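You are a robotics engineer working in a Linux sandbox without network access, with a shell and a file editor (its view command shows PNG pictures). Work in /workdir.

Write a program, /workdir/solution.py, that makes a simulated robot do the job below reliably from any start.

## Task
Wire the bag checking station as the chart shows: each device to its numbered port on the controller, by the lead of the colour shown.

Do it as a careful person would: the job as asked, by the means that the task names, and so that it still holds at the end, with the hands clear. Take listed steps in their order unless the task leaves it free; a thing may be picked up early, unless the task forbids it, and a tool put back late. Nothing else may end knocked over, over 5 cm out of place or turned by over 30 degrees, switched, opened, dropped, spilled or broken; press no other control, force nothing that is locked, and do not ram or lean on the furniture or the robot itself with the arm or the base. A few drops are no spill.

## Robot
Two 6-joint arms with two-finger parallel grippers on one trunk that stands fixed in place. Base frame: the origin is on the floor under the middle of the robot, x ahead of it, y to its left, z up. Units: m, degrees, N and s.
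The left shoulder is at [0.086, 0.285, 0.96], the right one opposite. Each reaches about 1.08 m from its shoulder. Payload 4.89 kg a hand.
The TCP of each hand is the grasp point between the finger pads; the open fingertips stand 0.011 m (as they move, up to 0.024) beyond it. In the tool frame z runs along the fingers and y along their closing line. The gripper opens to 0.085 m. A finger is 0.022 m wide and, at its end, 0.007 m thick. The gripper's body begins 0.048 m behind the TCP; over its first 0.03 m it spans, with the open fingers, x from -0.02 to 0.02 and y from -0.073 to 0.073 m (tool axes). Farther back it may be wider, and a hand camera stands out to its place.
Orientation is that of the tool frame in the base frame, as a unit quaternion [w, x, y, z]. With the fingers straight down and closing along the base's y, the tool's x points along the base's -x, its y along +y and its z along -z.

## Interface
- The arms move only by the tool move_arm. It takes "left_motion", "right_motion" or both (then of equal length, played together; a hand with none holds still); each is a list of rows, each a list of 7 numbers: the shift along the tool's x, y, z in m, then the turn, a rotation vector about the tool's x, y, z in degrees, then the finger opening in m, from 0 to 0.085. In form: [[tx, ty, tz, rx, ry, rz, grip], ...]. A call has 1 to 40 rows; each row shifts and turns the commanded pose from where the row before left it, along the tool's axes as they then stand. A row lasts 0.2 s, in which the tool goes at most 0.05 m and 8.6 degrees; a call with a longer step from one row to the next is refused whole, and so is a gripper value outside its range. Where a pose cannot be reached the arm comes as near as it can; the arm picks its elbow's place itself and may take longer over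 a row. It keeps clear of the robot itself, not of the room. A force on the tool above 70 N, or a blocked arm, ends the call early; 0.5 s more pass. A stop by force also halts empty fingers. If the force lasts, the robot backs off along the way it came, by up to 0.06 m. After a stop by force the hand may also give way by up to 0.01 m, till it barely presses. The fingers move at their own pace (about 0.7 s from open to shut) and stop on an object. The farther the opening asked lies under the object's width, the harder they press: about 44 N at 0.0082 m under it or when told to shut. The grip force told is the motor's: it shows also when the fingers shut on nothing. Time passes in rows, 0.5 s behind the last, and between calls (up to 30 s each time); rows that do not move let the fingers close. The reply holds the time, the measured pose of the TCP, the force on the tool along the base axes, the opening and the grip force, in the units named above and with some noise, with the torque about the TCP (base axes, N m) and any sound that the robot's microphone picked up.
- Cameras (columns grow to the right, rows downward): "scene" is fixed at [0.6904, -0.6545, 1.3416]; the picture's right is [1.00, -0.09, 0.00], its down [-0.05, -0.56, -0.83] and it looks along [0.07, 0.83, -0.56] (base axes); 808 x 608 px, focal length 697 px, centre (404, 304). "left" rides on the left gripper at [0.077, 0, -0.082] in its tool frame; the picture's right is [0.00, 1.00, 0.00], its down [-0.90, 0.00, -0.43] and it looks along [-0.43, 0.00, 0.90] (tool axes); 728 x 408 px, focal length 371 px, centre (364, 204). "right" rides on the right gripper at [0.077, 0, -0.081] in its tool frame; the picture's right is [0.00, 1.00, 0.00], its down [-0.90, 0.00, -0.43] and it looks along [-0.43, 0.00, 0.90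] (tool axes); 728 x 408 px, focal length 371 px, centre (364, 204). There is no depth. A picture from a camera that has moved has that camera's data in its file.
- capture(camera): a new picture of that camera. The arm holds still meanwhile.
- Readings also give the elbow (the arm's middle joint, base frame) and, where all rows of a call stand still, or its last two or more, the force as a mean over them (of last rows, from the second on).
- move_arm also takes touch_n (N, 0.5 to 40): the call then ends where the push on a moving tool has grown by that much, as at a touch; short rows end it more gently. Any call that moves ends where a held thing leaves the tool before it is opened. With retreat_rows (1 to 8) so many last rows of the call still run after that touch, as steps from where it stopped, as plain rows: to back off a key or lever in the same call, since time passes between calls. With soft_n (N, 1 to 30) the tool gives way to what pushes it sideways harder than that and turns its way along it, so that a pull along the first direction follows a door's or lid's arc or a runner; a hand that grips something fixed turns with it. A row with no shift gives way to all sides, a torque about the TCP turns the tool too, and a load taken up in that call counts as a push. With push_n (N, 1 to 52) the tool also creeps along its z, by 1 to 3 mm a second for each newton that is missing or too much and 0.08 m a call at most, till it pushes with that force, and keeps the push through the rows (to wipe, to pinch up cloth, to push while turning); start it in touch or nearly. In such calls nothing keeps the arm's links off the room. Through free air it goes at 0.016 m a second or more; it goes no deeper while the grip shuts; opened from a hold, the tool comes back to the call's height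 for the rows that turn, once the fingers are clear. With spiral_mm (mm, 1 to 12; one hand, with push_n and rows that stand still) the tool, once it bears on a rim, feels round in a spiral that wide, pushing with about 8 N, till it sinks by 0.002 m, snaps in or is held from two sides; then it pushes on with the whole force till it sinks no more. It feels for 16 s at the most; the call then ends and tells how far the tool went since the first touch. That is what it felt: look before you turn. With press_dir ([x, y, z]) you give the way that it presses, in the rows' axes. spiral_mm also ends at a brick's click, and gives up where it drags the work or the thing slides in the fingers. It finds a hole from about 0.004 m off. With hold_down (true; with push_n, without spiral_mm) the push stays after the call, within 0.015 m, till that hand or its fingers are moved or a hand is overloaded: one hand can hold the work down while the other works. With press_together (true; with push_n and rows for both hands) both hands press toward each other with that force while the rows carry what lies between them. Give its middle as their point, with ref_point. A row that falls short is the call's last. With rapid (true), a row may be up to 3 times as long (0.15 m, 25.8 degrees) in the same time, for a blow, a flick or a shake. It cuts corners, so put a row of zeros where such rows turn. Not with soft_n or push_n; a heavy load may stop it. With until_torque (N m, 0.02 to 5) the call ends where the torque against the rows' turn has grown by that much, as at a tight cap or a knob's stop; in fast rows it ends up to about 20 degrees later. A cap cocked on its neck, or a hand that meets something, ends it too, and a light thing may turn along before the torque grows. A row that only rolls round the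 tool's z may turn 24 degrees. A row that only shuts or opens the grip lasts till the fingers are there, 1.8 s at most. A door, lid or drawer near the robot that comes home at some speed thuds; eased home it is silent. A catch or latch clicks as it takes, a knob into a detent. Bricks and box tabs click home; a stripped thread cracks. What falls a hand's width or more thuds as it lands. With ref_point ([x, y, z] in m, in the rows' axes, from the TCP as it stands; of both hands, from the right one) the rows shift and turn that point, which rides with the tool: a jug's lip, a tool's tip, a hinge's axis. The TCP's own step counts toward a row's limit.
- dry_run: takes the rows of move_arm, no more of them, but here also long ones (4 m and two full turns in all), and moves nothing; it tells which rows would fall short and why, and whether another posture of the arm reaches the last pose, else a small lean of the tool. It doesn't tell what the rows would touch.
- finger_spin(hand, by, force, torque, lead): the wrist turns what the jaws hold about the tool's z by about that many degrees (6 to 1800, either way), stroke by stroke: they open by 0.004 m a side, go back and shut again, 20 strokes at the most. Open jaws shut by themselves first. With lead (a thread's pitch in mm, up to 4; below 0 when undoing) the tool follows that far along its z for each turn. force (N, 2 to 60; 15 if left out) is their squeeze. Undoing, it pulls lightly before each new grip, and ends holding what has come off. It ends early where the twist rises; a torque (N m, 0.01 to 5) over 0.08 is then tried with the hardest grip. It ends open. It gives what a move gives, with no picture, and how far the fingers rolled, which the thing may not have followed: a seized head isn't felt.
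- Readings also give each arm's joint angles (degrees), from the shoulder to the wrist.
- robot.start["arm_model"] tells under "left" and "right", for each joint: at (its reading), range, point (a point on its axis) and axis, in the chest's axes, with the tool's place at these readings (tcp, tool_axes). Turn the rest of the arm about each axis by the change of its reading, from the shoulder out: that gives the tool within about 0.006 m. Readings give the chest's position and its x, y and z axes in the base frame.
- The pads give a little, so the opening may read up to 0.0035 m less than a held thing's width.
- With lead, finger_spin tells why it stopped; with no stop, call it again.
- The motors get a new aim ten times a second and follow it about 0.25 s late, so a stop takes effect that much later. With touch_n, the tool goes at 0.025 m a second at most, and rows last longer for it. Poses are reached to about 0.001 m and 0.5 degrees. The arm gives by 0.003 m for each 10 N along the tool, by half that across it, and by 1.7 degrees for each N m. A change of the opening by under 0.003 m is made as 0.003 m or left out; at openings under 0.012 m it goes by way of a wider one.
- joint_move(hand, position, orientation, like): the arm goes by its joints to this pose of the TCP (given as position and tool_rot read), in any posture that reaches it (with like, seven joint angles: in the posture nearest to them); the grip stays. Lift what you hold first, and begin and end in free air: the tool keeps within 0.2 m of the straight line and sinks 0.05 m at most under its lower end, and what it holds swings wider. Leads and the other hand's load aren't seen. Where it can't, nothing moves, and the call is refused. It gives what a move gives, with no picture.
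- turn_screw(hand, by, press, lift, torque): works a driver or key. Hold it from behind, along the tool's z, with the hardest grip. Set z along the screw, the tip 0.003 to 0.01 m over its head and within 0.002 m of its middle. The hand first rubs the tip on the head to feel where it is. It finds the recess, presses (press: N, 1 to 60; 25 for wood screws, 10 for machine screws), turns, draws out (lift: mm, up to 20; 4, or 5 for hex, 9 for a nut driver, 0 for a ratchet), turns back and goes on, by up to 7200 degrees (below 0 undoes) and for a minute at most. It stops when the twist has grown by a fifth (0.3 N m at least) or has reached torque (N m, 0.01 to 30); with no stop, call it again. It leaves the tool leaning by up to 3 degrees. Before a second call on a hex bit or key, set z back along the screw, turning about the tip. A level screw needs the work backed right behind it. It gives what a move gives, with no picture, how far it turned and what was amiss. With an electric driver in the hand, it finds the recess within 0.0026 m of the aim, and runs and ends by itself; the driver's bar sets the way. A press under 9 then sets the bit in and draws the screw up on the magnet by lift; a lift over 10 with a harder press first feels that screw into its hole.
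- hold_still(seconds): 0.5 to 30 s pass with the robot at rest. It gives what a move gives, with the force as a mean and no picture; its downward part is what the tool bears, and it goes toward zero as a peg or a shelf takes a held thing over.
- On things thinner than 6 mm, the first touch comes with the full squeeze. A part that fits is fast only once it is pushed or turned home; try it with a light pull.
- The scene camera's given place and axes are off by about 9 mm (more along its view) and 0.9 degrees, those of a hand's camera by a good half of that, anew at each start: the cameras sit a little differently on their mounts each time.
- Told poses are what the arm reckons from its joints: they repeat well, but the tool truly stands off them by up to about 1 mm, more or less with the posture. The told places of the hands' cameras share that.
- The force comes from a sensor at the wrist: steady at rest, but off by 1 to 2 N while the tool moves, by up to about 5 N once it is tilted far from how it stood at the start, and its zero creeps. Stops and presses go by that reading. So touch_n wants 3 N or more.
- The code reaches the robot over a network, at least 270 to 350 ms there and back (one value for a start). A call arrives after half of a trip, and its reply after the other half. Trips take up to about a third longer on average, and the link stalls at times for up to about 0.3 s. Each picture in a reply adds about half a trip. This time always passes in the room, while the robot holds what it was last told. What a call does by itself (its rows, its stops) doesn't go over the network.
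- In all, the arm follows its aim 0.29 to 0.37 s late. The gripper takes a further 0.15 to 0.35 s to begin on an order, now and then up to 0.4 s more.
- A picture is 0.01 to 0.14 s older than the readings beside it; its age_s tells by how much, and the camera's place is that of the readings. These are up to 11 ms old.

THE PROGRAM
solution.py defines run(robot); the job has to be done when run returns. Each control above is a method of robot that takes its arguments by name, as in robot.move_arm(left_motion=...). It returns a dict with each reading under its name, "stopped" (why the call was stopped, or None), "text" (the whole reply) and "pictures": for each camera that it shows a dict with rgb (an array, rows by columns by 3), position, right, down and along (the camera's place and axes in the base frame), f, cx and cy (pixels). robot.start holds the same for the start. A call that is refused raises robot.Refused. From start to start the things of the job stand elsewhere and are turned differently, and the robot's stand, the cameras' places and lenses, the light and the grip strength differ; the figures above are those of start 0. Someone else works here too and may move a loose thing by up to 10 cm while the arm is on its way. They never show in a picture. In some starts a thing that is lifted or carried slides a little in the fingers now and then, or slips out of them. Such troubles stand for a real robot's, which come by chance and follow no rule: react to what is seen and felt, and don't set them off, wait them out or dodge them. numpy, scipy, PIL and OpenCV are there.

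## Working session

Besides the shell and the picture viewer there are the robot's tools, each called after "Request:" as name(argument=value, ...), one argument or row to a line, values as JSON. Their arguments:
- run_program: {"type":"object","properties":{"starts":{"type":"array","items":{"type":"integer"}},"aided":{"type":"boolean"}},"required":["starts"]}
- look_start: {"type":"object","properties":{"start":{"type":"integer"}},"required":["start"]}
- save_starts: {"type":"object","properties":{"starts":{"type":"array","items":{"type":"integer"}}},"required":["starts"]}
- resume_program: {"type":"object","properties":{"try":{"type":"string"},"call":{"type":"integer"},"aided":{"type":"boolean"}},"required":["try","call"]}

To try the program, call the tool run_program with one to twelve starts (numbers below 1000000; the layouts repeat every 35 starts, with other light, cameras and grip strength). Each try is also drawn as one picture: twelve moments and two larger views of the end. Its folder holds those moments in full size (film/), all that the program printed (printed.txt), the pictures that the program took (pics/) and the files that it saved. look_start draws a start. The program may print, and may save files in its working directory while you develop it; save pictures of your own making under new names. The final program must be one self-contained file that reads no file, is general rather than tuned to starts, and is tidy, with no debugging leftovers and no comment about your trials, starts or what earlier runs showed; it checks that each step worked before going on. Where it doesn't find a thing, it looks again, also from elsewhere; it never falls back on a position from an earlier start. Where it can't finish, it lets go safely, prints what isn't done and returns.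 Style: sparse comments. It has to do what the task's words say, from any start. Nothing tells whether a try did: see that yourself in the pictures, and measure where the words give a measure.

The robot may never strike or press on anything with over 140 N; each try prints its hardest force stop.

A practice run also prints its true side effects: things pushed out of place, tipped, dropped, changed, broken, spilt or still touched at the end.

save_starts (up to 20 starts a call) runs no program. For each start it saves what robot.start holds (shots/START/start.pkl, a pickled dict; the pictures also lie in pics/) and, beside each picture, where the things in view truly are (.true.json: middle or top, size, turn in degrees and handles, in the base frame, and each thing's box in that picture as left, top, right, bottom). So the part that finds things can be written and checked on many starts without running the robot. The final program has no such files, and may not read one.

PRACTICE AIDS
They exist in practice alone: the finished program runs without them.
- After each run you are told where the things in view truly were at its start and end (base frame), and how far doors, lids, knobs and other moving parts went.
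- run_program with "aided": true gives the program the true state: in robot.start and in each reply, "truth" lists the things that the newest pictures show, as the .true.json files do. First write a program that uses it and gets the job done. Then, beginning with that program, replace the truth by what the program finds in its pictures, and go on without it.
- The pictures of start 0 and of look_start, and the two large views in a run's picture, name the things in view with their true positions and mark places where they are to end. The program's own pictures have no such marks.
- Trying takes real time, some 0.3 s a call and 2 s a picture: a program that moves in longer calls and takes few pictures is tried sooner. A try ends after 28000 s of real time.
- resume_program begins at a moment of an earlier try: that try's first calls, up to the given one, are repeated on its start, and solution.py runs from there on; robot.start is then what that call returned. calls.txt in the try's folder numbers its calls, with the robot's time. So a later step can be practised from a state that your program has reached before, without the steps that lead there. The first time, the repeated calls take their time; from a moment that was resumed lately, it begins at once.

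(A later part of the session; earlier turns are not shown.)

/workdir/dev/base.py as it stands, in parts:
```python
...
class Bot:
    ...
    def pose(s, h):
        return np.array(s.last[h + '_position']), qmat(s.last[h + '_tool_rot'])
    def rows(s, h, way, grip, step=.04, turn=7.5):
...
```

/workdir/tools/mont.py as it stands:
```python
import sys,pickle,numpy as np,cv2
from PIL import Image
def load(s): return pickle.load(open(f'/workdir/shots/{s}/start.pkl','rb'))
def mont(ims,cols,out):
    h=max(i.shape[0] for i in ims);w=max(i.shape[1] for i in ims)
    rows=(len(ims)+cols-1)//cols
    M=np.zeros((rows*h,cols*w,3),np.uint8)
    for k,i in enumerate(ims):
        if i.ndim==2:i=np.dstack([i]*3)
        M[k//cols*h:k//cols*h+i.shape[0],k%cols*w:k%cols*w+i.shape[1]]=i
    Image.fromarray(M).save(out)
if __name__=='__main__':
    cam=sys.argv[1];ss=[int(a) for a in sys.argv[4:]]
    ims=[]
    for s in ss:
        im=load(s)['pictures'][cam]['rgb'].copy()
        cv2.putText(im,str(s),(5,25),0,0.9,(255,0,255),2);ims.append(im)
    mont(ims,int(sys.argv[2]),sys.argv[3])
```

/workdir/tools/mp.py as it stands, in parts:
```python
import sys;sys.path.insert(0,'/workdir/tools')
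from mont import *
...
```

```bash
cd /workdir; cat > tools/lg.py <<'E'
import sys,pickle;sys.path.insert(0,'/workdir/tools')
from mont import *
def log(run): return pickle.load(open(f'/workdir/runs/{run}/log.pkl','rb'))
if __name__=='__main__':
    L=log(sys.argv[1]);ims=[]
    for e in L:
        im=cv2.resize(e['reply']['pictures'][e['cam']]['rgb'],None,fx=.62,fy=.62,interpolation=cv2.INTER_AREA)
        cv2.putText(im,e['tag']+e['cam'],(5,18),0,0.6,(255,0,255),2);ims.append(im)
    mont(ims,4,'/workdir/view/a.png')
E
python3 tools/lg.py 008_start6; cat runs/008*/printed.txt
```

```text
(no output)
```

View /workdir/view/a.png

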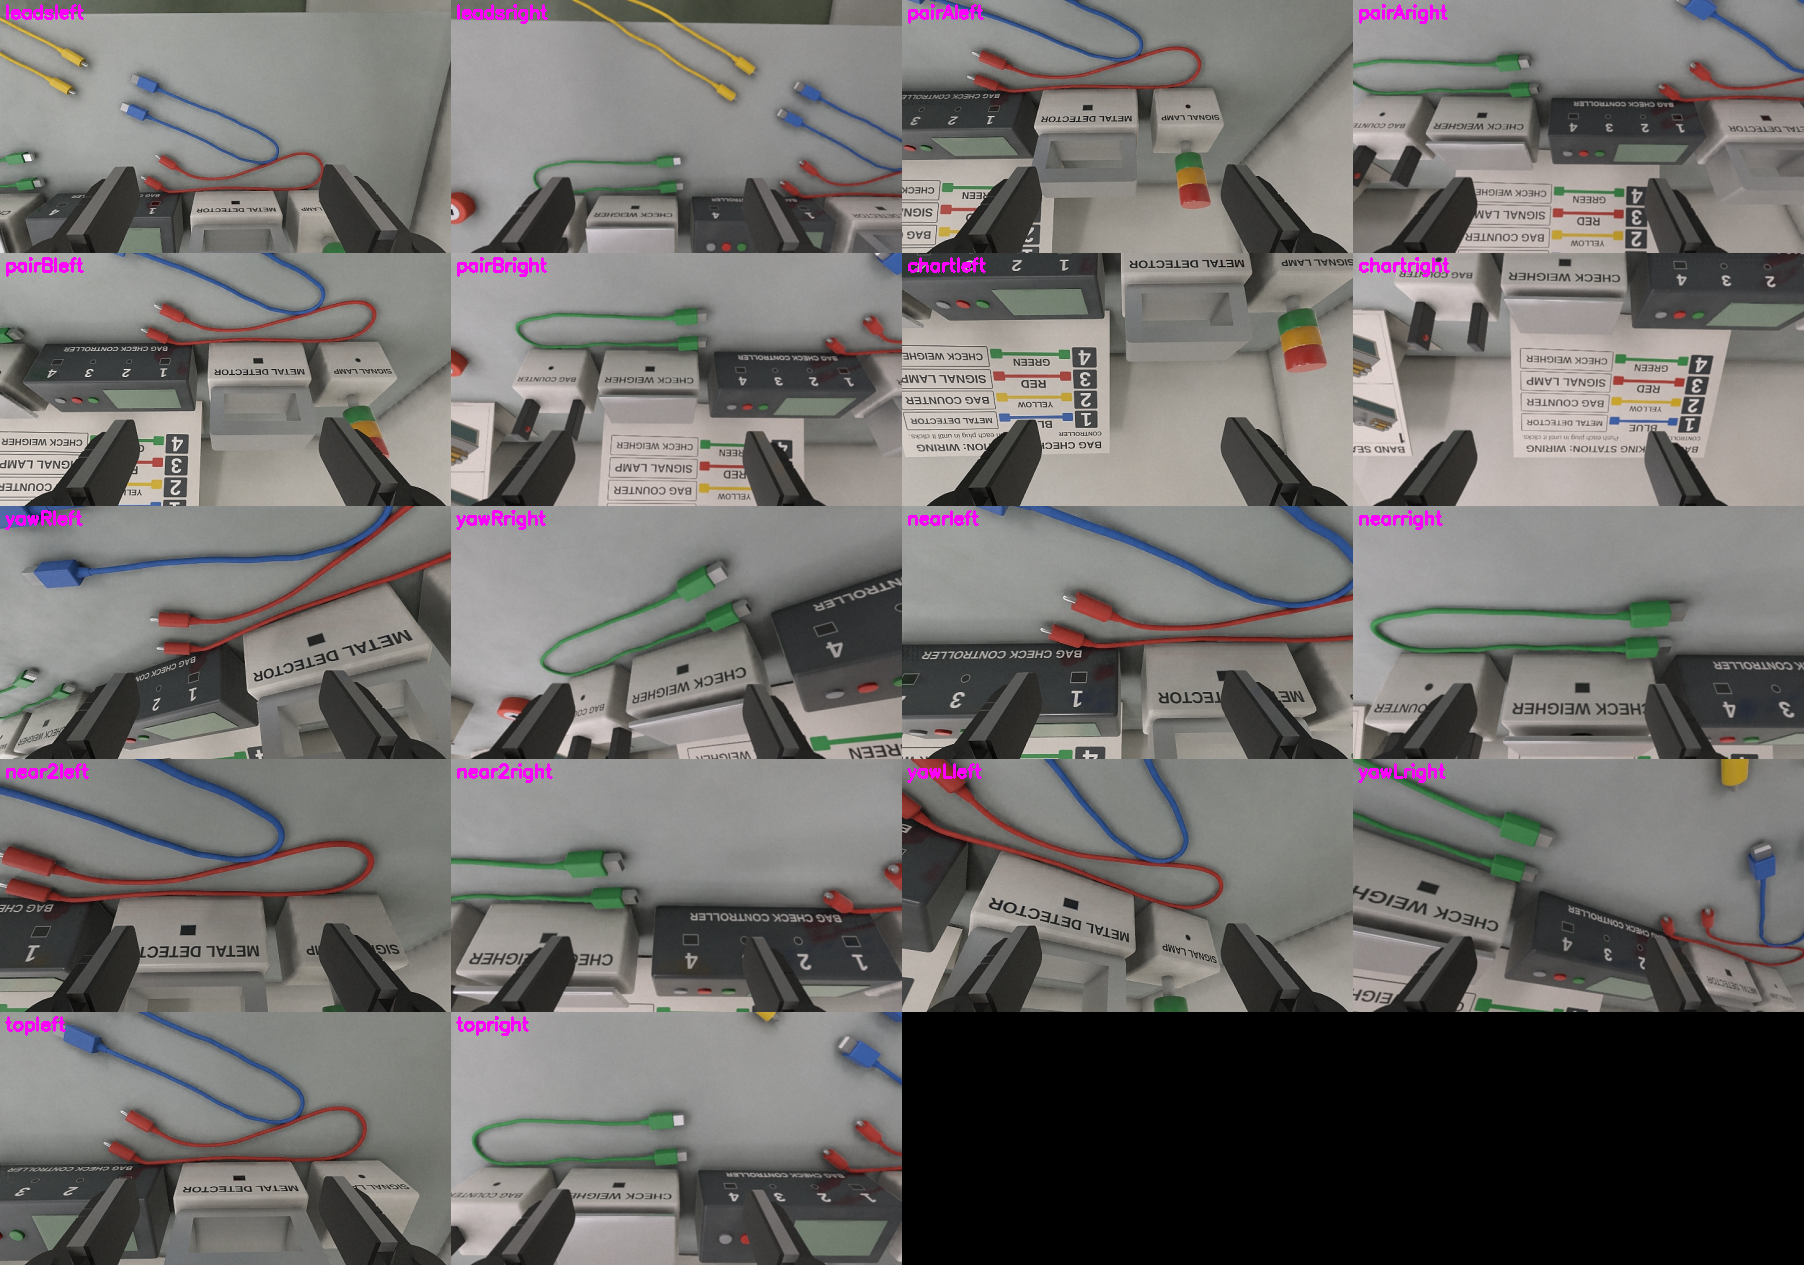

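```bash
cd /workdir; mkdir -p src; cat > src/00_head.py <<'E'
"""Wires the bag checking station as its chart shows."""
from dataclasses import dataclass, field
from itertools import combinations

import cv2
import numpy as np
from scipy.ndimage import gaussian_filter1d, map_coordinates
from scipy.optimize import least_squares, linear_sum_assignment
from scipy.spatial import cKDTree
from scipy.spatial.transform import Rotation

HANDS = ("left", "right")
UP = np.array([0.0, 0.0, 1.0])


class Trouble(Exception):
    """A step did not work."""


def turn(axis, degrees):
    return Rotation.from_euler(axis, degrees, degrees=True).as_matrix()


def toward(heading):
    return turn("z", heading)[:, 0]


def heading_of(vector):
    return float(np.degrees(np.arctan2(vector[1], vector[0])))


def wrap(degrees):
    return (degrees + 180) % 360 - 180


def tool_axes(heading, tilt, roll=0.0):
    """Fingers down, leaning forward along the heading, the camera behind them."""
    return turn("z", heading) @ turn("x", roll) @ turn("y", -tilt) @ np.diag([-1.0, 1.0, -1.0])

E
cat > src/10_view.py <<'E'

# ---------------------------------------------------------------- cameras

class View:
    """A picture of a hand camera; its place follows that camera's mount correction."""

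    def __init__(self, picture, hand, mounts, tool, opening):
        self.rgb = np.ascontiguousarray(picture["rgb"])
        self.hand, self.mounts, self.tool, self.opening = hand, mounts, tool, opening
        self.told_place = np.array(picture["position"], float)
        axes = np.array([picture["right"], picture["down"], picture["along"]], float).T
        self.told_axes = Rotation.from_matrix(axes).as_matrix()
        self.lens = np.array([[picture["f"], 0, picture["cx"] - 0.5],
                              [0, picture["f"], picture["cy"] - 0.5], [0, 0, 1]])
        self.grey = cv2.cvtColor(self.rgb, cv2.COLOR_RGB2GRAY)
        self.kept = {}

    def pose(self, mount=None):
        mount = self.mounts[self.hand] if mount is None else mount
        return (self.told_place + self.told_axes @ mount[:3],
                self.told_axes @ cv2.Rodrigues(mount[3:].copy())[0])

    def pixels(self, points):
        place, axes = self.pose()
        local = (np.asarray(points) - place) @ axes @ self.lens.T
        return local[..., :2] / np.maximum(local[..., 2:], 1e-4)

    def rays(self, pixels, mount=None):
        place, axes = self.pose(mount)
        pixels = np.asarray(pixels, float)
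        flat = (pixels - self.lens[:2, 2]) / self.lens[0, 0]
        rays = np.concatenate([flat, np.ones_like(flat[..., :1])], -1) @ axes.T
        return place, rays / np.linalg.norm(rays, axis=-1, keepdims=True)

    def on_plane(self, pixels, point, normal):
        place, rays = self.rays(pixels)
        return place + rays * ((point - place) @ normal / (rays @ normal))[..., None]

    def flatten(self, image, corner, column_step, row_step, size):
        """The image as it falls on a plane grid."""
        place, axes = self.pose()
        grid = self.lens @ axes.T @ np.array([column_step, row_step, corner - place]).T
        return cv2.warpPerspective(image, grid, size, flags=cv2.INTER_LINEAR | cv2.WARP_INVERSE_MAP)

    def clear(self):
        """1 where the hand's own fingers cannot be in the picture."""
        if "clear" not in self.kept:
            mask = np.ones(self.grey.shape, np.uint8)
            place, axes = self.tool
            for part in finger_parts(self.opening, 0.003):
                hull = cv2.convexHull(np.clip(self.pixels(place + part @ axes.T), -3e3, 3e3).astype(np.int32))
                cv2.fillConvexPoly(mask, hull, 0)
            mask[:2] = mask[-2:] = mask[:, :2] = mask[:, -2:] = 0
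            self.kept["clear"] = mask
        return self.kept["clear"]


def fingertip(opening):
    """How far the fingertips stand beyond the TCP."""
    return np.sqrt(0.0575 ** 2 - (opening / 2 - 0.0055) ** 2) - 0.0329


def box_corners(xs, ys, zs):
    return np.array([[x, y, z] for x in xs for y in ys for z in zs])


def finger_parts(opening, margin=0.0):
    """Convex pieces of both fingers and their links, in tool axes."""
    tip, half, m = fingertip(opening), opening / 2, margin

    def cut(x, inner, outer, z):
        return box_corners((-x - m, x + m), (inner - m, outer + m), (z,))

    knuckle = cut(0.014, half, half + 0.031, tip - 0.047)
    root = cut(0.011, half, half + 0.015, tip - 0.034)
    pieces = [np.vstack([cut(0.011, half, half + 0.007, tip + m), root]),
              np.vstack([root, knuckle]),
              np.vstack([cut(0.0195, half, half + 0.014, tip - 0.039), cut(0.0195, 0.007, 0.02, -0.075)]),
              np.vstack([knuckle, cut(0.014, 0.045, 0.068, -0.068 - 0.2 * opening)])]
    return pieces + [piece * [1, -1, 1] for piece in pieces]


def meet(places, rays, owner, count):
    """For each owner, the point nearest to all of its rays."""
    across = np.eye(3) - rays[:, :, None] * rays[:, None, :]
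    left, right = np.zeros((count, 3, 3)), np.zeros((count, 3))
    np.add.at(left, owner, across)
    np.add.at(right, owner, np.einsum("nij,nj->ni", across, places))
    return np.linalg.solve(left + 1e-9 * np.eye(3), right[..., None])[..., 0]


def peak(score):
    """The highest value of a score map and its place to a fraction of a cell."""
    row, column = np.unravel_index(np.argmax(score), score.shape)
    if not (0 < row < score.shape[0] - 1 and 0 < column < score.shape[1] - 1):
        return -1.0, np.array([column, row], float)

    def shift(a, b, c):
        return 0.5 * (a - c) / min(a - 2 * b + c, -1e-9)

    return float(score[row, column]), np.array([column + shift(*score[row, column - 1:column + 2]),
                                                row + shift(*score[row - 1:row + 2, column])])

E
cat > src/20_station.py <<'E'

# ---------------------------------------------------------------- the station

@dataclass
class Front:
    """The upright plane of the boxes' fronts; heading points into the boxes."""
    point: np.ndarray
    heading: float

    @property
    def inward(self):
        return toward(self.heading)

    @property
    def rightward(self):
        return toward(self.heading - 90)

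    def gap(self, points):
        return (self.point - points) @ self.inward

    def along(self, points):
        return (points - self.point) @ self.rightward

    def at(self, along, z):
        return self.point * [1, 1, 0] + np.multiply.outer(along, self.rightward) + np.multiply.outer(z, UP)


class Strip:
    """A part of the front plane, drawn as seen from straight ahead."""

    def __init__(self, front, middle, half_width, half_height, cell):
        self.cell, self.right = cell, front.rightward
        self.size = (2 * round(half_width / cell) + 1, 2 * round(half_height / cell) + 1)
        self.corner = middle - (self.right * (self.size[0] // 2) - UP * (self.size[1] // 2)) * cell

    def draw(self, view, image=None):
        image = view.grey.astype(np.float32) if image is None else image
        return view.flatten(image, self.corner, self.right * self.cell, -UP * self.cell, self.size)

    def point(self, cells):
        cells = np.asarray(cells, float) * self.cell
        return self.corner + cells[..., :1] * self.right - cells[..., 1:] * UP


def stereo_points(first, second):
    sift = cv2.SIFT_create(contrastThreshold=0.015)
    found = [sift.detectAndCompute(cv2.normalize(v.grey, None, 0, 255, cv2.NORM_MINMAX), v.clear())
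             for v in (first, second)]
    if min(len(keys) for keys, _ in found) < 2:
        return np.zeros((0, 3))
    (place_a, rays_a), (place_b, rays_b) = [v.rays([k.pt for k in keys])
                                            for v, (keys, _) in zip((first, second), found)]
    normals = np.cross(rays_a, place_b - place_a)
    normals /= np.linalg.norm(normals, axis=1, keepdims=True)
    allowed = (np.abs(normals @ rays_b.T) < 0.012).astype(np.uint8)
    pairs = np.array([(m[0].queryIdx, m[0].trainIdx)
                      for m in cv2.BFMatcher().knnMatch(found[0][1], found[1][1], 2, allowed)
                      if len(m) == 2 and m[0].distance < 0.75 * m[1].distance], int).reshape(-1, 2)
    count = len(pairs)
    points = meet(np.repeat([place_a, place_b], count, 0), np.vstack([rays_a[pairs[:, 0]], rays_b[pairs[:, 1]]]),
                  np.tile(np.arange(count), 2), count)
    depth = np.einsum("ni,ni->n", points - place_a, rays_a[pairs[:, 0]])
    return points[(depth > 0.1) & (depth < 0.8)]


def upright_plane(points):
    """The upright plane before the robot that carries the widest spread of marks."""
    best, front = 0, None
    for heading in np.arange(-30.0, 30.1, 0.5):
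        depth, along = points @ toward(heading), points @ toward(heading - 90)
        for distance in np.unique(np.round(depth / 0.003)) * 0.003:
            on = np.abs(depth - distance) < 0.006
            if on.sum() > best:
                low, high = np.percentile(points[on, 2], (15, 85))
                cells = {(round(a / 0.01), round(z / 0.012)) for a, z in zip(along[on], points[on, 2])}
                score = len(cells) * min(1.0, (high - low) / 0.02) ** 2
                if score > best:
                    middle = np.median(points[on], 0)
                    best, front = score, Front(middle + toward(heading) * (np.median(depth[on]) - middle @ toward(heading)), heading)
    if best < 15:
        raise Trouble("the fronts of the boxes were not found")
    return front


def follow_marks(views, front, reach):
    """Corners on the front plane, each with its pixel in every view that shows it."""
    strip, half = Strip(front, front.point, 0.55, 0.055, 0.0005), 14
    search = round(reach / strip.cell)
    drawn = [cv2.GaussianBlur(strip.draw(v), (0, 0), 1.0) for v in views]
    valid = [cv2.erode(strip.draw(v, v.clear()), np.ones((2 * half + 1,) * 2), borderValue=0) for v in views]
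    grid = strip.point(np.stack(np.meshgrid(np.arange(strip.size[0]), np.arange(strip.size[1])), -1))
    nearness = [ok / np.linalg.norm(grid - v.pose()[0], axis=-1) for v, ok in zip(views, valid)]
    nearest, tracks = np.argmax(nearness, 0), []
    for k, image in enumerate(drawn):
        corners = cv2.goodFeaturesToTrack(image, 40, 0.08, 14, mask=valid[k] * (nearest == k), blockSize=9)
        for x, y in ([] if corners is None else corners[:, 0].astype(int)):
            patch = image[y - half:y + half + 1, x - half:x + half + 1]
            track = [(k, views[k].pixels(strip.point((x, y))))]
            for j, other in enumerate(drawn):
                if j == k or not valid[j][y, x]:
                    continue
                left, top = max(0, x - half - search), max(0, y - half - search)
                area = other[top:y + half + search + 1, left:x + half + search + 1]
                score, place = peak(cv2.matchTemplate(area, patch, cv2.TM_CCOEFF_NORMED))
                if score > 0.85:
                    track.append((j, views[j].pixels(strip.point(place + (left + half, top + half)))))
            if len(track) >= 3:
                tracks.append(track)
    return tracks


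def adjust_mount(views, tracks):
    """The mount correction that makes the rays of each mark meet, and the marks."""
    owner = np.array([k for k, track in enumerate(tracks) for _ in track])
    shown = np.array([j for track in tracks for j, _ in track])
    pixels = np.array([p for track in tracks for _, p in track])

    def misses(mount):
        places, rays = np.zeros((2, len(owner), 3))
        for j, view in enumerate(views):
            places[shown == j], rays[shown == j] = view.rays(pixels[shown == j], mount)
        points = meet(places, rays, owner, len(tracks))
        seen = points[owner] - places
        return np.cross(seen / np.linalg.norm(seen, axis=1, keepdims=True), rays) * views[0].lens[0, 0], points

    mount, good = views[0].mounts[views[0].hand], np.ones(len(tracks), bool)
    for limit in (3.0, 1.5, 1.2):
        mount = least_squares(lambda m: np.r_[misses(m)[0][good[owner]].ravel(), m[:3] / 0.005, m[3:] / 0.01],
                              mount, loss="soft_l1", f_scale=0.5, x_scale=0.01).x
        miss, points = misses(mount)
        worst = np.zeros(len(tracks))
        np.maximum.at(worst, owner, np.linalg.norm(miss, axis=1))
        good = worst < max(limit, np.median(worst))
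    return mount, points[good]


def calibrate(views, front):
    """Corrects one camera's mount; gives the front plane as this camera sees it."""
    for reach in (0.012, 0.004):
        tracks = follow_marks(views, front, reach)
        if len(tracks) < 15:
            raise Trouble("too few marks on the boxes to set the camera by")
        views[0].mounts[views[0].hand], points = adjust_mount(views, tracks)
        along, gap = front.along(points), front.gap(points)
        line = least_squares(lambda c: c[0] + c[1] * along - gap, [np.median(gap), 0.0],
                             loss="cauchy", f_scale=0.0005).x
        front = Front(front.point - line[0] * front.inward, front.heading - np.degrees(line[1]))
    return front

E
cat > tools/load.py <<'E'
import glob,pickle,sys,time
sys.path.insert(0,'/workdir/tools')
from mont import mont
import os
for f in sorted(glob.glob('/workdir/src/*.py')): exec(compile(open(f).read(),f,'exec'))
def survey(run):
    L=pickle.load(open(f'/workdir/runs/{run}/log.pkl','rb'));mounts={h:np.zeros(6) for h in HANDS};V={}
    for e in L:
        v=View(e['reply']['pictures'][e['cam']],e['cam'],mounts,e['pose'],.085);v.truth=e['reply'].get('truth');V[e['cam'],e['tag']]=v
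    return V,mounts
np.set_printoptions(suppress=True,linewidth=160,precision=4)
E
cat > tools/t_cal.py <<'E'
exec(open('/workdir/tools/load.py').read())
out={}
for s in range(12):
    V,M=survey(f'008_start{s}');t=time.time()
    pts=np.vstack([stereo_points(V[h,'pairA'],V[h,'pairB']) for h in HANDS])
    F=upright_plane(pts);print(s,len(pts),F.point,F.heading,round(time.time()-t,1))
    fr={}
    for h in HANDS:
        vs=[V[h,k] for k in ('pairA','pairB','yawR','yawL','top','near','near2')]
        fr[h]=f=calibrate(vs,F)
        print('   ',h,f.point,round(f.heading,2),M[h][:3]*1e3,np.degrees(M[h][3:]),round(time.time()-t,1))
    out[s]=(M,{h:(f.point,f.heading) for h,f in fr.items()})
pickle.dump(out,open('/workdir/view/cal.pkl','wb'))
E
python3 tools/t_cal.py
```

```text
0 581 [0.8852 0.0801 0.7877] 0.0 0.7
    left [0.8837 0.0801 0.7877] -0.12 [-0.567   4.9398 -2.1143] [-0.1765  0.0464  0.2055] 1.5
    right [0.8851 0.0801 0.7877] 0.08 [ 6.4054  0.5655 -1.9753] [-0.2996  0.2173  0.521 ] 2.2
1 508 [0.886  0.1329 0.7939] 0.0 0.6
    left [0.8857 0.1329 0.7939] 0.03 [ 0.2917  0.4703 -0.2042] [ 0.1443  0.1301 -0.3861] 1.3
    right [0.8836 0.1329 0.7939] 0.02 [ 1.5845 -6.9545  0.3763] [ 0.1602  0.677  -0.2252] 2.1
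2 690 [0.8822 0.2087 0.7926] 1.0 0.7
    left [0.8848 0.2087 0.7926] -0.23 [0.1178 1.0015 3.7404] [-0.1701  0.1605  0.3953] 1.4
    right [0.8844 0.2087 0.7926] -0.07 [ 4.1349 -5.0385 -6.2688] [-0.2274 -0.3528 -0.4345] 2.2
3 475 [0.8824 0.1386 0.7963] 0.0 0.7
    left [0.8854 0.1386 0.7963] 0.06 [-0.9594 -3.3003  6.1777] [-0.24   -0.0297 -0.0496] 1.4
    right [0.8837 0.1386 0.7963] 0.15 [-0.121  -0.6072 -0.8054] [-0.0661 -0.652  -0.3323] 2.2
4 370 [0.8886 0.1013 0.7929] 0.5 0.8
    left [0.8841 0.1012 0.7929] -0.01 [-3.12   -1.8034 -5.103 ] [-0.1601 -0.2255 -0.1589] 1.6
    right [0.887  0.1013 0.7929] -0.04 [ 1.0177 -1.287  -2.4439] [-0.1567 -0.2876  0.1491] 2.4
5 450 [0.8828 0.1361 0.7954] -1.5 0.6
    left [0.8854 0.136  0.7954] 0.02 [ 0.0373  1.1453 -3.0328] [ 0.4945  0.1154 -0.0587] 1.4
    right [0.8846 0.1361 0.7954] 0.02 [-5.388   6.0456 10.6256] [-0.3624 -0.0573  0.4744] 2.1
6 500 [0.8896 0.065  0.7976] -2.0 0.8
    left [0.8846 0.0652 0.7976] 0.0 [-3.0533  4.3482  9.3702] [-0.1733  0.53    0.5976] 1.6
    right [0.8859 0.0651 0.7976] -0.14 [ 6.2577 -2.3863  1.4183] [ 0.2658  0.8867 -0.4594] 2.5
7 430 [0.884  0.0913 0.7973] 0.0 0.5
    left [0.8847 0.0913 0.7973] -0.03 [3.5077 1.4501 0.7974] [ 0.5378 -0.2162 -0.0454] 1.4
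    right [0.885  0.0913 0.7973] 0.09 [ 0.2115 -0.563   4.2603] [ 0.227  -0.0557  0.4122] 2.2
8 589 [0.8915 0.0956 0.7858] 0.5 0.7
    left [0.8858 0.0956 0.7858] 0.03 [-2.2698 -1.3203  0.7193] [ 0.3662  0.1019 -0.4202] 1.6
    right [0.8842 0.0956 0.7858] 0.07 [ -0.2811  -0.3509 -16.2134] [-0.5114 -0.0229 -0.0704] 2.5
9 402 [0.8831 0.0858 0.7955] -0.5 0.7
    left [0.8843 0.0858 0.7955] -0.1 [7.1024 1.2562 2.34  ] [-0.387  -0.1639  0.0537] 1.8
    right [0.8857 0.0858 0.7955] 0.02 [-1.0987  1.5356  5.2815] [ 0.5881  0.2059 -0.1765] 2.6
10 581 [0.8883 0.1251 0.7907] 0.0 0.8
    left [0.8856 0.1251 0.7907] 0.02 [-0.4544 -0.1985 -0.8505] [ 0.085  -0.086  -0.0493] 1.6
    right [0.8851 0.1251 0.7907] -0.04 [-0.9859 -0.7407 -5.4392] [-0.1789 -0.1337  0.1976] 2.5
11 561 [0.8913 0.1142 0.7939] -0.5 0.8
    left [0.886  0.1143 0.7939] 0.08 [ 1.7287 -3.7365 -6.2414] [ 0.0312  0.3425 -0.3611] 1.6
    right [0.8844 0.1143 0.7939] -0.07 [ 0.5048 -4.101  -4.6699] [-0.2462 -0.2548  0.0674] 2.4
```

```bash
cd /workdir; cat >> tools/load.py <<'E'
def calibrated(s):
    V,M=survey(f'008_start{s}');m,fr=pickle.load(open('/workdir/view/cal.pkl','rb'))[s];M.update(m)
    return V,{h:Front(*fr[h]) for h in fr}
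E
cat > tools/t_strip.py <<'E'
exec(open('/workdir/tools/load.py').read())
ims=[]
for s in (0,6):
    V,F=calibrated(s)
    for h in HANDS:
        S=Strip(F[h],np.array([F[h].point[0],.11,.79]),.42,.055,.0005)
        for k in ('pairB','near'):
            ims.append(S.draw(V[h,k],V[h,k].rgb*V[h,k].clear()[...,None]))
mont(ims,1,'/workdir/view/a.png')
V,F=calibrated(0);ims=[]
for h,k,y in (('left','near',.185),('left','near',.135),('left','near2',.315),('left','yawL',.435),('right','near',-.215),('right','yawR',-.095)):
    S=Strip(F[h],np.array([F[h].point[0],y,.78]),.015,.015,.0001);im=S.draw(V[h,k],V[h,k].rgb)
    for g in range(0,301,50): im[g,::4]=im[::4,g]=(255,0,0)
    ims.append(im)
mont(ims,6,'/workdir/view/b.png')
E
python3 tools/t_strip.py
```

```text
(no output)
```

View /workdir/view/a.png

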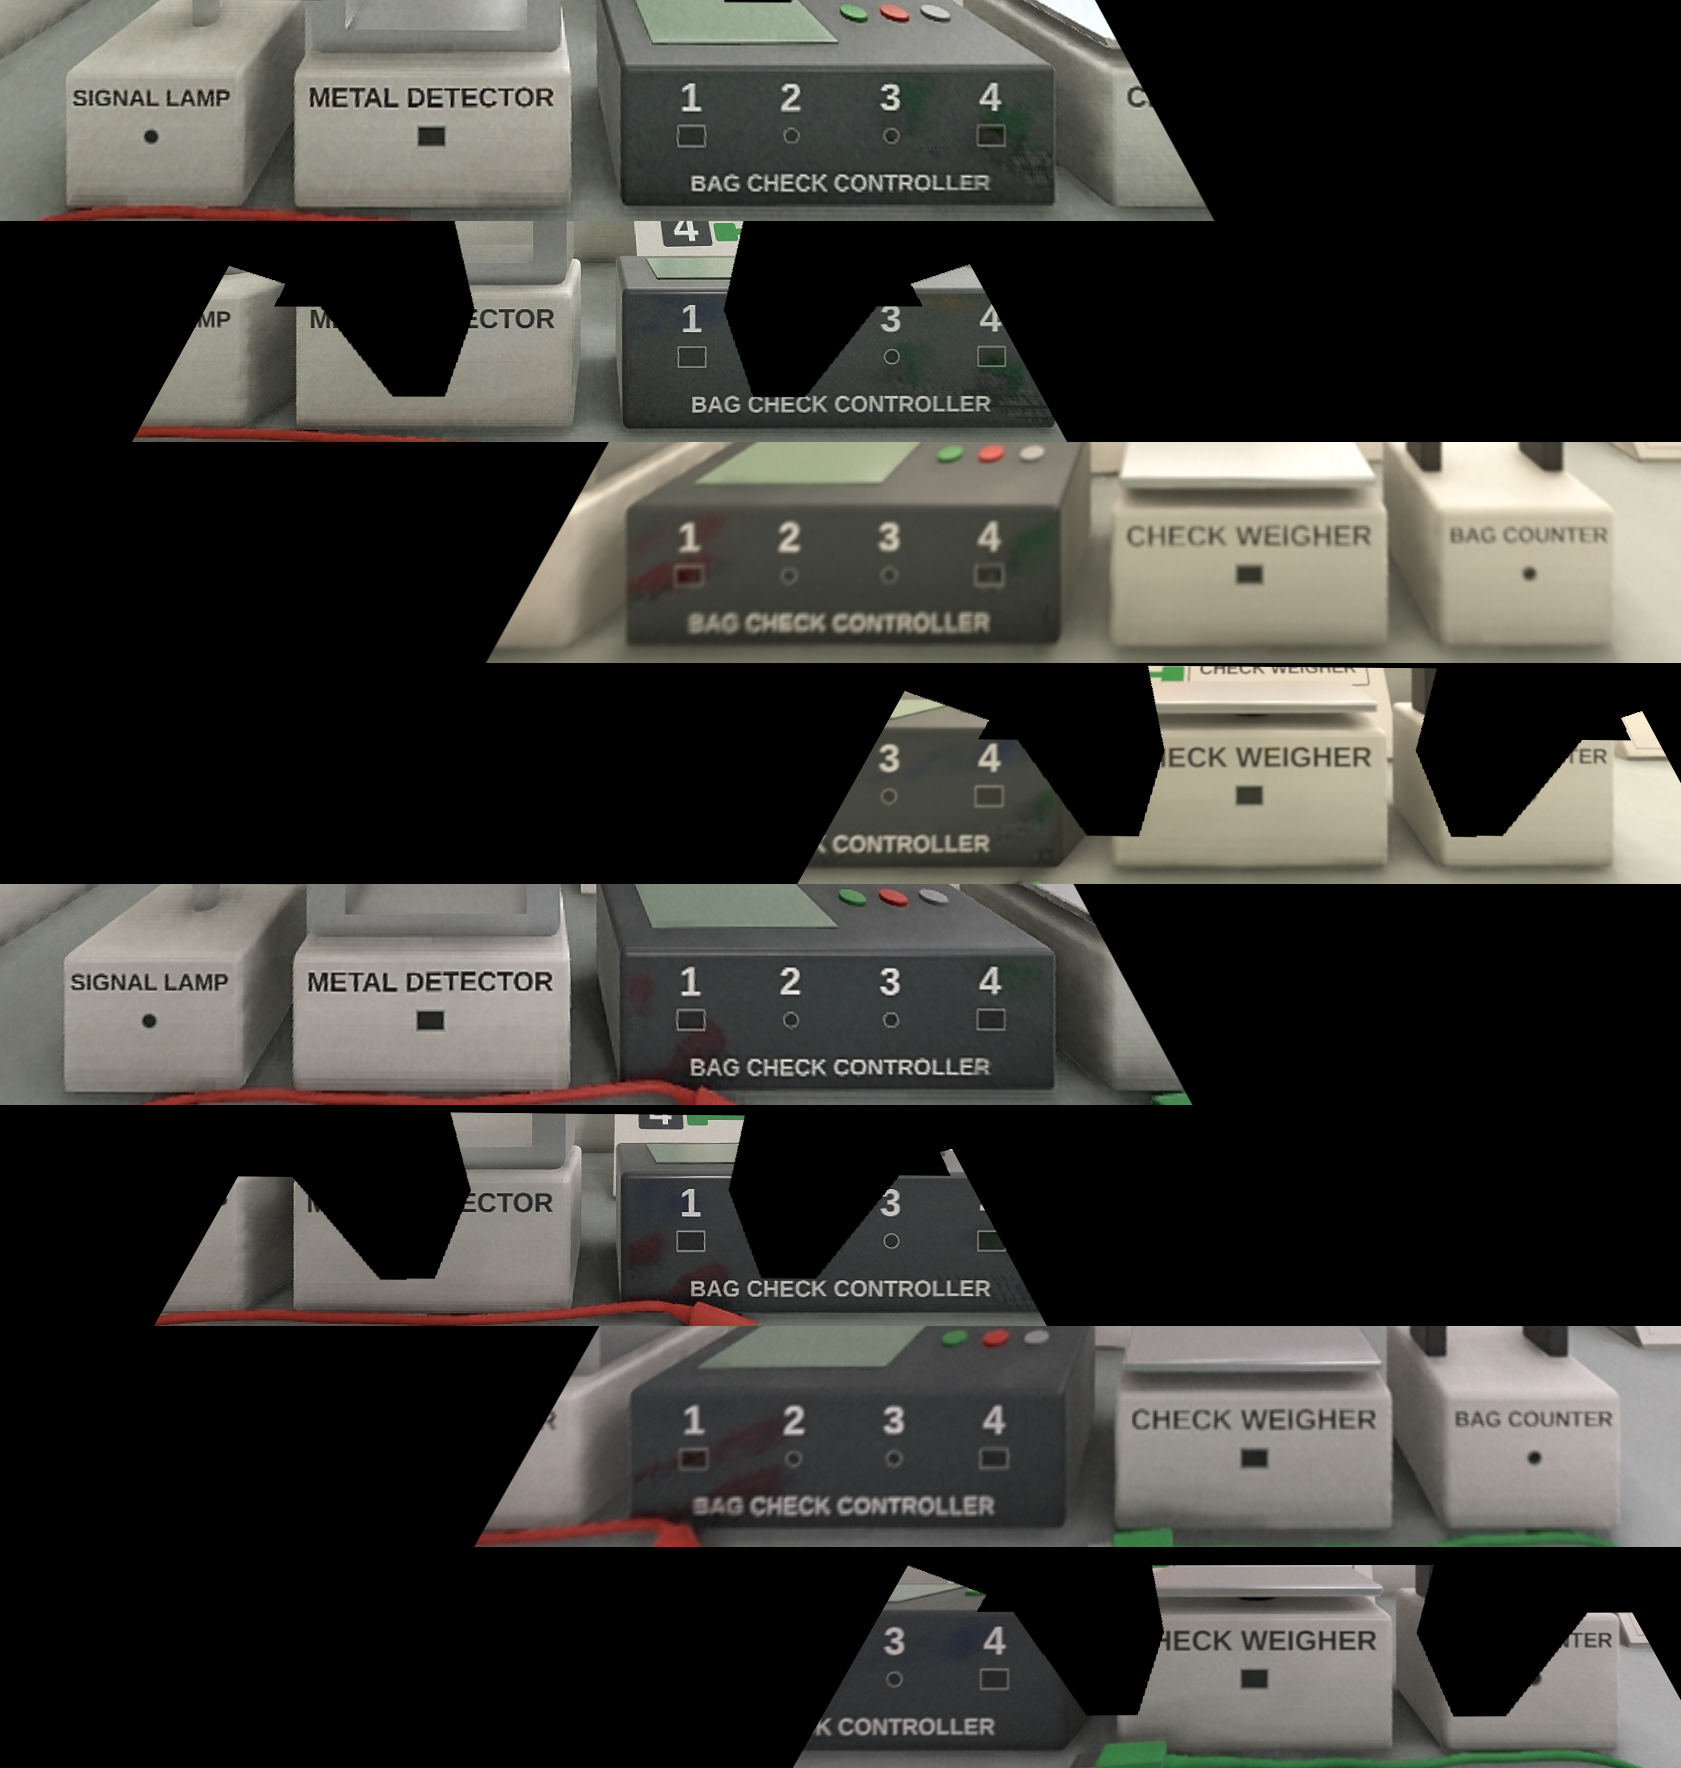

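View /workdir/view/b.png

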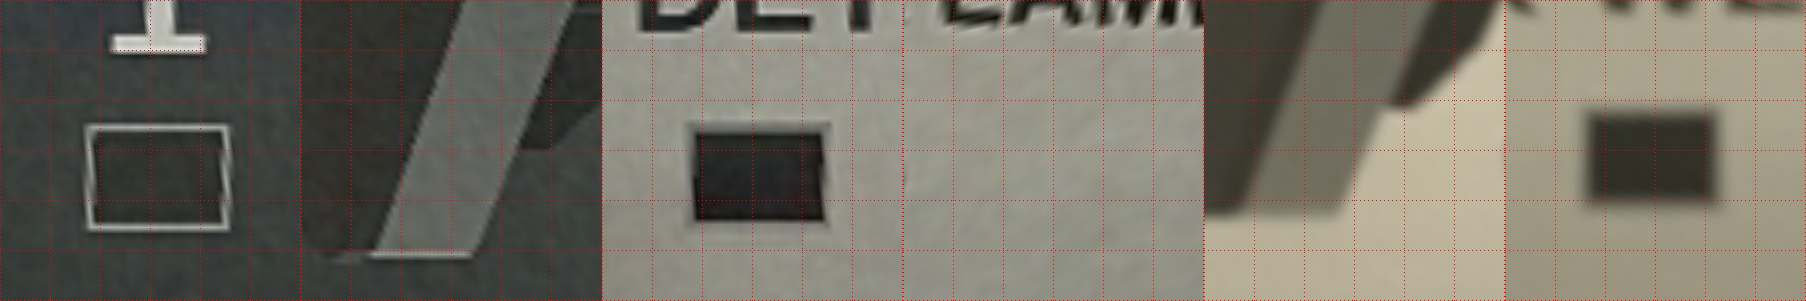

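```bash
cd /workdir; cat > src/15_colour.py <<'E'

# ---------------------------------------------------------------- colours

HUES = {"red": 3.0, "yellow": 49.0, "green": 125.0, "blue": 219.0}
CHROMA = {"red": (1.0, -0.5, -0.5), "yellow": (0.5, 0.5, -1.0), "green": (-0.5, 1.0, -0.5), "blue": (-1.0, 0.0, 1.0)}


def balanced(view):
    """The picture with its colour cast taken out, the usual grey at 1."""
    if "balanced" not in view.kept:
        rgb = cv2.GaussianBlur(view.rgb.astype(np.float32), (0, 0), 0.6)
        some = rgb[::4, ::4].reshape(-1, 3)
        some = some[some.sum(1) >= np.percentile(some.sum(1), 55)]
        view.kept["balanced"] = rgb / np.maximum(np.median(some, 0), 1)
    return view.kept["balanced"]


def chroma(view, colour):
    if ("chroma", colour) not in view.kept:
        view.kept["chroma", colour] = balanced(view) @ np.float32(CHROMA[colour])
    return view.kept["chroma", colour]


def colour_mask(view, colour):
    if ("mask", colour) not in view.kept:
        hue, saturation, value = cv2.split(cv2.cvtColor(balanced(view), cv2.COLOR_RGB2HSV))
        near = np.abs(wrap(hue - HUES[colour])) < (20 if colour in ("red", "yellow") else 28)
        view.kept["mask", colour] = (near & (saturation > 0.3) & (saturation * value > 0.13)).astype(np.uint8)
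    return view.kept["mask", colour]

E
cat >> src/20_station.py <<'E'

@dataclass(eq=False)
class Port:
    place: np.ndarray
    shape: str
    on_controller: bool
    name: str = ""
    seated: str = ""


def port_pattern(shape, on_controller, cell):
    """A dark hole with a thin light rim, on a dark or a light face."""
    fine = cell / 4
    across, down = (4 * (2 * round(half / cell) + 1) for half in ((0.011, 0.0085) if shape == "square" else (0.008, 0.008)))
    x, y = np.meshgrid((np.arange(across) - (across - 1) / 2) * fine, (np.arange(down) - (down - 1) / 2) * fine)
    outside = np.maximum(np.abs(x) - 0.0065, np.abs(y) - 0.0045) if shape == "square" else np.hypot(x, y) - 0.0032
    hole, rim, face = (0.0, 1.0, 0.1) if on_controller else (0.0, 0.8, 1.0)
    pattern = np.select([outside < 0, outside < 0.0007], [hole, rim], face).astype(np.float32)
    return cv2.resize(cv2.GaussianBlur(pattern, (0, 0), 0.0006 / fine), None, fx=0.25, fy=0.25, interpolation=cv2.INTER_AREA)


def port_scores(views, strip, shape, on_controller):
    """How well a port fits at each cell of the strip, over the views that show that cell."""
    pattern = port_pattern(shape, on_controller, strip.cell)
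    rows, columns = (n // 2 for n in pattern.shape)
    total, weights = np.zeros((2, strip.size[1], strip.size[0]), np.float32)
    for view in views:
        image = cv2.copyMakeBorder(strip.draw(view), rows, rows, columns, columns, cv2.BORDER_REPLICATE)
        weight = cv2.erode(strip.draw(view, view.clear()), np.ones(pattern.shape), borderValue=0)
        total += weight * cv2.matchTemplate(image, pattern, cv2.TM_CCOEFF_NORMED)
        weights += weight
    return total / np.maximum(weights, min(2, len(views)))


def find_ports(views, front):
    """The ports of the one row that runs along the boxes, from left to right."""
    strip = Strip(front, front.point, 0.55, 0.045, 0.0005)
    found = []
    for shape in ("square", "round"):
        for on_controller in (True, False):
            score = port_scores(views, strip, shape, on_controller)
            tops = (score == cv2.dilate(score, np.ones((21, 21)))) & (score > (0.5 if on_controller else 0.8))
            for row, column in zip(*np.nonzero(tops)):
                place = strip.point(peak(score[row - 2:row + 3, column - 2:column + 3])[1] + (column - 2, row - 2))
                found.append((score[row, column], Port(place, shape, on_controller)))
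    found.sort(key=lambda item: -item[0])
    rows = [[item for item in found if abs(item[1].place[2] - port.place[2]) < 0.0025] for _, port in found]
    ports = []
    for _, port in max(rows, key=lambda row: sum(score ** 4 for score, _ in row), default=[]):
        if all(np.linalg.norm(port.place - other.place) > 0.025 for other in ports):
            ports.append(port)
    return sorted(ports, key=lambda port: front.along(port.place))

E
cat > src/25_chart.py <<'E'

# ---------------------------------------------------------------- the chart

def word_shape(grey):
    """A line of dark lettering, cut to its extent and brought to one size; None without one."""
    ink = 1 - grey / np.maximum(cv2.morphologyEx(grey, cv2.MORPH_CLOSE, np.ones((11, 11))), 1)
    height, width = ink.shape
    _, labels, boxes, middles = cv2.connectedComponentsWithStats((ink > 0.45 * np.percentile(ink, 98)).astype(np.uint8))
    letters = [k for k, (x, y, w, h, _) in enumerate(boxes)
               if k and 0.2 * height < h < 0.75 * height and y > 0 and y + h < height and abs(middles[k][1] - height / 2) < 0.25 * height]
    lines = []
    for k in sorted(letters, key=lambda k: boxes[k][0]):
        if not lines or boxes[k][0] - (boxes[lines[-1][-1]][0] + boxes[lines[-1][-1]][2]) > 0.9 * boxes[k][3]:
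            lines.append([])
        lines[-1].append(k)
    if not lines:
        return None
    line = max(lines, key=lambda line: boxes[line, 4].sum())
    left, right = boxes[line[0]][0], (boxes[line, 0] + boxes[line, 2]).max()
    top, bottom = int(np.median(boxes[line, 1])), int(np.median(boxes[line, 1] + boxes[line, 3]))
    shape = cv2.GaussianBlur(cv2.resize(ink[top:bottom, left:right], (160, 16), interpolation=cv2.INTER_AREA), (0, 0), 1.3)
    shape -= shape.mean(1, keepdims=True)
    return shape / (np.linalg.norm(shape) + 1e-9)


def likeness(first, second):
    return max(float((np.roll(first, shift, 1) * second).sum()) for shift in range(-2, 3))


def device_labels(views, front, port):
    """The lettering over a device's port, from each view that shows all of it."""
    strip = Strip(front, port.place + 0.019 * UP, 0.07, 0.011, 0.0004)
    shapes = [word_shape(strip.draw(view)) for view in views if strip.draw(view, view.clear()).mean() > 0.97]
    return [shape for shape in shapes if shape is not None]


def colour_bars(view, colour):
    """Both ends of each level stroke of a colour, the end on the robot's left first."""
    count, labels, boxes, _ = cv2.connectedComponentsWithStats(colour_mask(view, colour))
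    bars = []
    for k in range(1, count):
        if boxes[k, 2] > 30 and boxes[k, 2] > 2.5 * boxes[k, 3]:
            cells = np.argwhere(labels == k)[:, ::-1]
            part = (cells[:, 0] - boxes[k, 0]) / boxes[k, 2]
            bars.append(np.array([cells[part > 0.86].mean(0), cells[part < 0.14].mean(0)]))
    return bars


def read_chart(view):
    """Top to bottom, each row's lead colour and the lettering of its device."""
    choices = [[]]
    for colour in HUES:
        choices = [rows + [(colour, bar)] for rows in choices for bar in colour_bars(view, colour)]
    grid = np.array([[end, row] for row in range(4) for end in range(2)], np.float32)
    best = (1.5, None, None)
    for rows in choices:
        rows.sort(key=lambda row: -view.rays(row[1][0])[1][2])
        ends = np.vstack([bar for _, bar in rows]).astype(np.float32)
        plane = cv2.findHomography(grid, ends)[0]
        if plane is not None:
            miss = np.abs(cv2.perspectiveTransform(grid[None], plane)[0] - ends).max()
            best = min(best, (miss, rows, plane), key=lambda item: item[0])
    _, rows, plane = best
    if rows is None:
        raise Trouble("the chart's four rows were not found")
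    chart = []
    for number, (colour, _) in enumerate(rows):
        cut = plane @ np.array([[2.1 / 400, 0, 1.05], [0, 0.8 / 50, number - 0.4], [0, 0, 1]])
        grey, clear = (cv2.warpPerspective(image, cut, (400, 50), flags=cv2.INTER_CUBIC | cv2.WARP_INVERSE_MAP)
                       for image in (view.grey.astype(np.float32), view.clear()))
        shape = word_shape(grey)
        if shape is None or clear.mean() < 0.98:
            raise Trouble("a name on the chart is hidden")
        chart.append((colour, shape))
    return chart

E
cat > tools/t_port.py <<'E'
exec(open('/workdir/tools/load.py').read())
ims=[]
for s in range(12):
    V,F=calibrated(s);labs=[]
    for h in HANDS:
        vs=[V[h,k] for k in ('pairA','pairB','yawR','yawL','top','near','near2')]
        P=find_ports(vs,F[h])
        print(s,h,[(p.shape[0]+'dC'[p.on_controller],round(float(p.place[1]),4),round(float(p.place[2]),4)) for p in P])
        labs+=[device_labels(vs,F[h],p) for p in P if not p.on_controller]
    for h in HANDS:
        try: C=read_chart(V[h,'chart'])
        except Trouble as e: print('   ',h,e);continue
        print('   ',[c for c,_ in C],[len(l) for l in labs],np.array([[max([likeness(a,b) for b in l]+[0]) for l in labs] for _,a in C]).round(2).tolist())
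        if s<6: ims+=[cv2.normalize(cv2.resize(a,None,fx=2,fy=2),None,0,255,cv2.NORM_MINMAX).astype(np.uint8) for a in [a for _,a in C]+[l[0] for l in labs]]
mont(ims,4,'/workdir/view/a.png')
E
python3 tools/t_port.py
```

```text
0 left [('rd', 0.4546, 0.7768), ('sd', 0.3144, 0.777), ('sC', 0.1843, 0.7772), ('rC', 0.1343, 0.7772), ('rC', 0.0843, 0.7773), ('sC', 0.0356, 0.7772)]
0 right [('sC', 0.1856, 0.7783), ('rC', 0.1356, 0.7784), ('rC', 0.0856, 0.7786), ('sC', 0.0355, 0.7787), ('sd', -0.0946, 0.7789), ('rd', -0.2347, 0.7792)]
    left a name on the chart is hidden
    ['blue', 'yellow', 'red', 'green'] [2, 3, 2, 1] [[0.16, 0.9, 0.06, 0.0], [0.03, 0.03, 0.16, 0.86], [0.97, 0.14, 0.08, 0.0], [0.06, 0.06, 0.19, 0.0]]
1 left [('rd', 0.4559, 0.7761), ('sd', 0.3159, 0.7759), ('sC', 0.1859, 0.7758), ('rC', 0.136, 0.7756), ('rC', 0.0861, 0.7757), ('sC', 0.038, 0.7754)]
1 right [('sd', 0.3149, 0.778), ('sC', 0.185, 0.7778), ('rC', 0.135, 0.7778), ('rC', 0.085, 0.778), ('sC', 0.0349, 0.7778), ('sd', -0.0952, 0.7777), ('rd', -0.2353, 0.7776)]
    left a name on the chart is hidden
    ['blue', 'yellow', 'red', 'green'] [2, 3, 0, 3, 1] [[0.13, 0.9, 0.0, 0.0, 0.0], [0.03, 0.03, 0.0, 0.14, 0.95], [0.93, 0.16, 0.0, 0.03, 0.02], [0.09, 0.01, 0.0, 0.97, 0.13]]Traceback (most recent call last):
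  File "/workdir/tools/t_port.py", line 14, in <module>
    if s<6: ims+=[cv2.normalize(cv2.resize(a,None,fx=2,fy=2),None,0,255,cv2.NORM_MINMAX).astype(np.uint8) for a in [a for _,a in C]+[l[0] for l in labs]]
                                                                                                                                     ~^^^
IndexError: list index out of range
```

```bash
cd /workdir; sed -i 's/\[l\[0\] for l in labs\]/[b for l in labs for b in l]/; s/if s<6/if s<2/' tools/t_port.py; python3 tools/t_port.py | grep -v "^[0-9]* right" | cut -c1-200; python3 - <<'E'
exec(open('/workdir/tools/load.py').read())
V,F=calibrated(0);h='right';ims=[]
vs=[V[h,k] for k in ('pairA','pairB','yawR','yawL','top','near','near2')]
P=find_ports(vs,F[h])
for p in P[-2:]:
  S=Strip(F[h],p.place+.019*UP,.07,.011,.0004)
  for v in vs:
    if S.draw(v,v.clear()).mean()>.97:
        g=S.draw(v);ims.append(g.astype(np.uint8));ims.append(cv2.normalize(cv2.resize(word_shape(g),None,fx=2,fy=2),None,0,255,cv2.NORM_MINMAX).astype(np.uint8))
for c,a in read_chart(V[h,'chart']): ims.append(cv2.normalize(cv2.resize(a,None,fx=2,fy=2),None,0,255,cv2.NORM_MINMAX).astype(np.uint8))
mont(ims,2,'/workdir/view/a.png')
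E
```

```text
0 left [('rd', 0.4546, 0.7768), ('sd', 0.3144, 0.777), ('sC', 0.1843, 0.7772), ('rC', 0.1343, 0.7772), ('rC', 0.0843, 0.7773), ('sC', 0.0356, 0.7772)]
    left a name on the chart is hidden
    ['blue', 'yellow', 'red', 'green'] [2, 3, 2, 1] [[0.16, 0.9, 0.06, 0.0], [0.03, 0.03, 0.16, 0.86], [0.97, 0.14, 0.08, 0.0], [0.06, 0.06, 0.19, 0.0]]
1 left [('rd', 0.4559, 0.7761), ('sd', 0.3159, 0.7759), ('sC', 0.1859, 0.7758), ('rC', 0.136, 0.7756), ('rC', 0.0861, 0.7757), ('sC', 0.038, 0.7754)]
    left a name on the chart is hidden
    ['blue', 'yellow', 'red', 'green'] [2, 3, 0, 3, 1] [[0.13, 0.9, 0.0, 0.0, 0.0], [0.03, 0.03, 0.0, 0.14, 0.95], [0.93, 0.16, 0.0, 0.03, 0.02], [0.09, 0.01, 0.0, 0.97, 0.13]]
2 left [('rd', 0.5052, 0.7756), ('sd', 0.3648, 0.7758), ('sC', 0.2347, 0.776), ('rC', 0.1847, 0.776), ('rC', 0.1346, 0.7762), ('sC', 0.0849, 0.7761)]
    left a name on the chart is hidden
    right a name on the chart is hidden
3 left [('rd', 0.5044, 0.7764), ('sd', 0.3644, 0.7765), ('sC', 0.2342, 0.7765), ('rC', 0.184, 0.7767), ('rC', 0.134, 0.7767), ('sC', 0.0839, 0.7765)]
    left a name on the chart is hidden
    right a name on the chart is hidden
4 left [('rd', 0.4555, 0.7767), ('sd', 0.3153, 0.7768), ('sC', 0.1852, 0.7769), ('rC', 0.1351, 0.7769), ('rC', 0.085, 0.7768), ('sC', 0.0351, 0.7769)]
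    left the chart's four rows were not found
    right a name on the chart is hidden
5 left [('rd', 0.4557, 0.7751), ('sd', 0.3155, 0.7755), ('sC', 0.1855, 0.7758), ('rC', 0.1354, 0.7759), ('rC', 0.0854, 0.776), ('sC', 0.0356, 0.776)]
    left the chart's four rows were not found
    right the chart's four rows were not found
6 left [('rd', 0.4555, 0.7767), ('sd', 0.315, 0.777), ('sC', 0.1847, 0.7772), ('rC', 0.1346, 0.7772), ('rC', 0.0845, 0.7772)]
    left a name on the chart is hidden
    ['blue', 'yellow', 'red', 'green'] [2, 3, 0, 2, 1] [[0.16, 0.93, 0.0, 0.04, 0.01], [0.0, 0.05, 0.0, 0.15, 0.92], [0.97, 0.11, 0.0, 0.03, 0.03], [0.0, 0.04, 0.0, 0.96, 0.15]]
7 left [('rd', 0.4543, 0.7763), ('sd', 0.3142, 0.7761), ('sC', 0.1839, 0.7759), ('rC', 0.1339, 0.7757), ('rC', 0.0837, 0.7757)]
    left a name on the chart is hidden
    right a name on the chart is hidden
8 left [('rd', 0.4555, 0.777), ('sd', 0.315, 0.7771), ('sC', 0.1845, 0.7772), ('rC', 0.1342, 0.777), ('rC', 0.0842, 0.777)]
    left the chart's four rows were not found
    right a name on the chart is hidden
9 left [('rd', 0.4551, 0.7773), ('sd', 0.3147, 0.7775), ('sC', 0.1844, 0.7777), ('rC', 0.1343, 0.7777), ('rC', 0.0842, 0.7779)]
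    left a name on the chart is hidden
    right a name on the chart is hidden
10 left [('rd', 0.4539, 0.7767), ('sd', 0.3139, 0.7767), ('sC', 0.1837, 0.7768), ('rC', 0.1337, 0.7766), ('rC', 0.0836, 0.7767), ('sC', 0.0347, 0.7769)]
    left the chart's four rows were not found
    right a name on the chart is hidden
11 left [('rd', 0.4541, 0.7773), ('sd', 0.3138, 0.7773), ('sC', 0.1835, 0.7775), ('rC', 0.1333, 0.7774), ('rC', 0.0832, 0.7775)]
    left a name on the chart is hidden
    right a name on the chart is hidden
```

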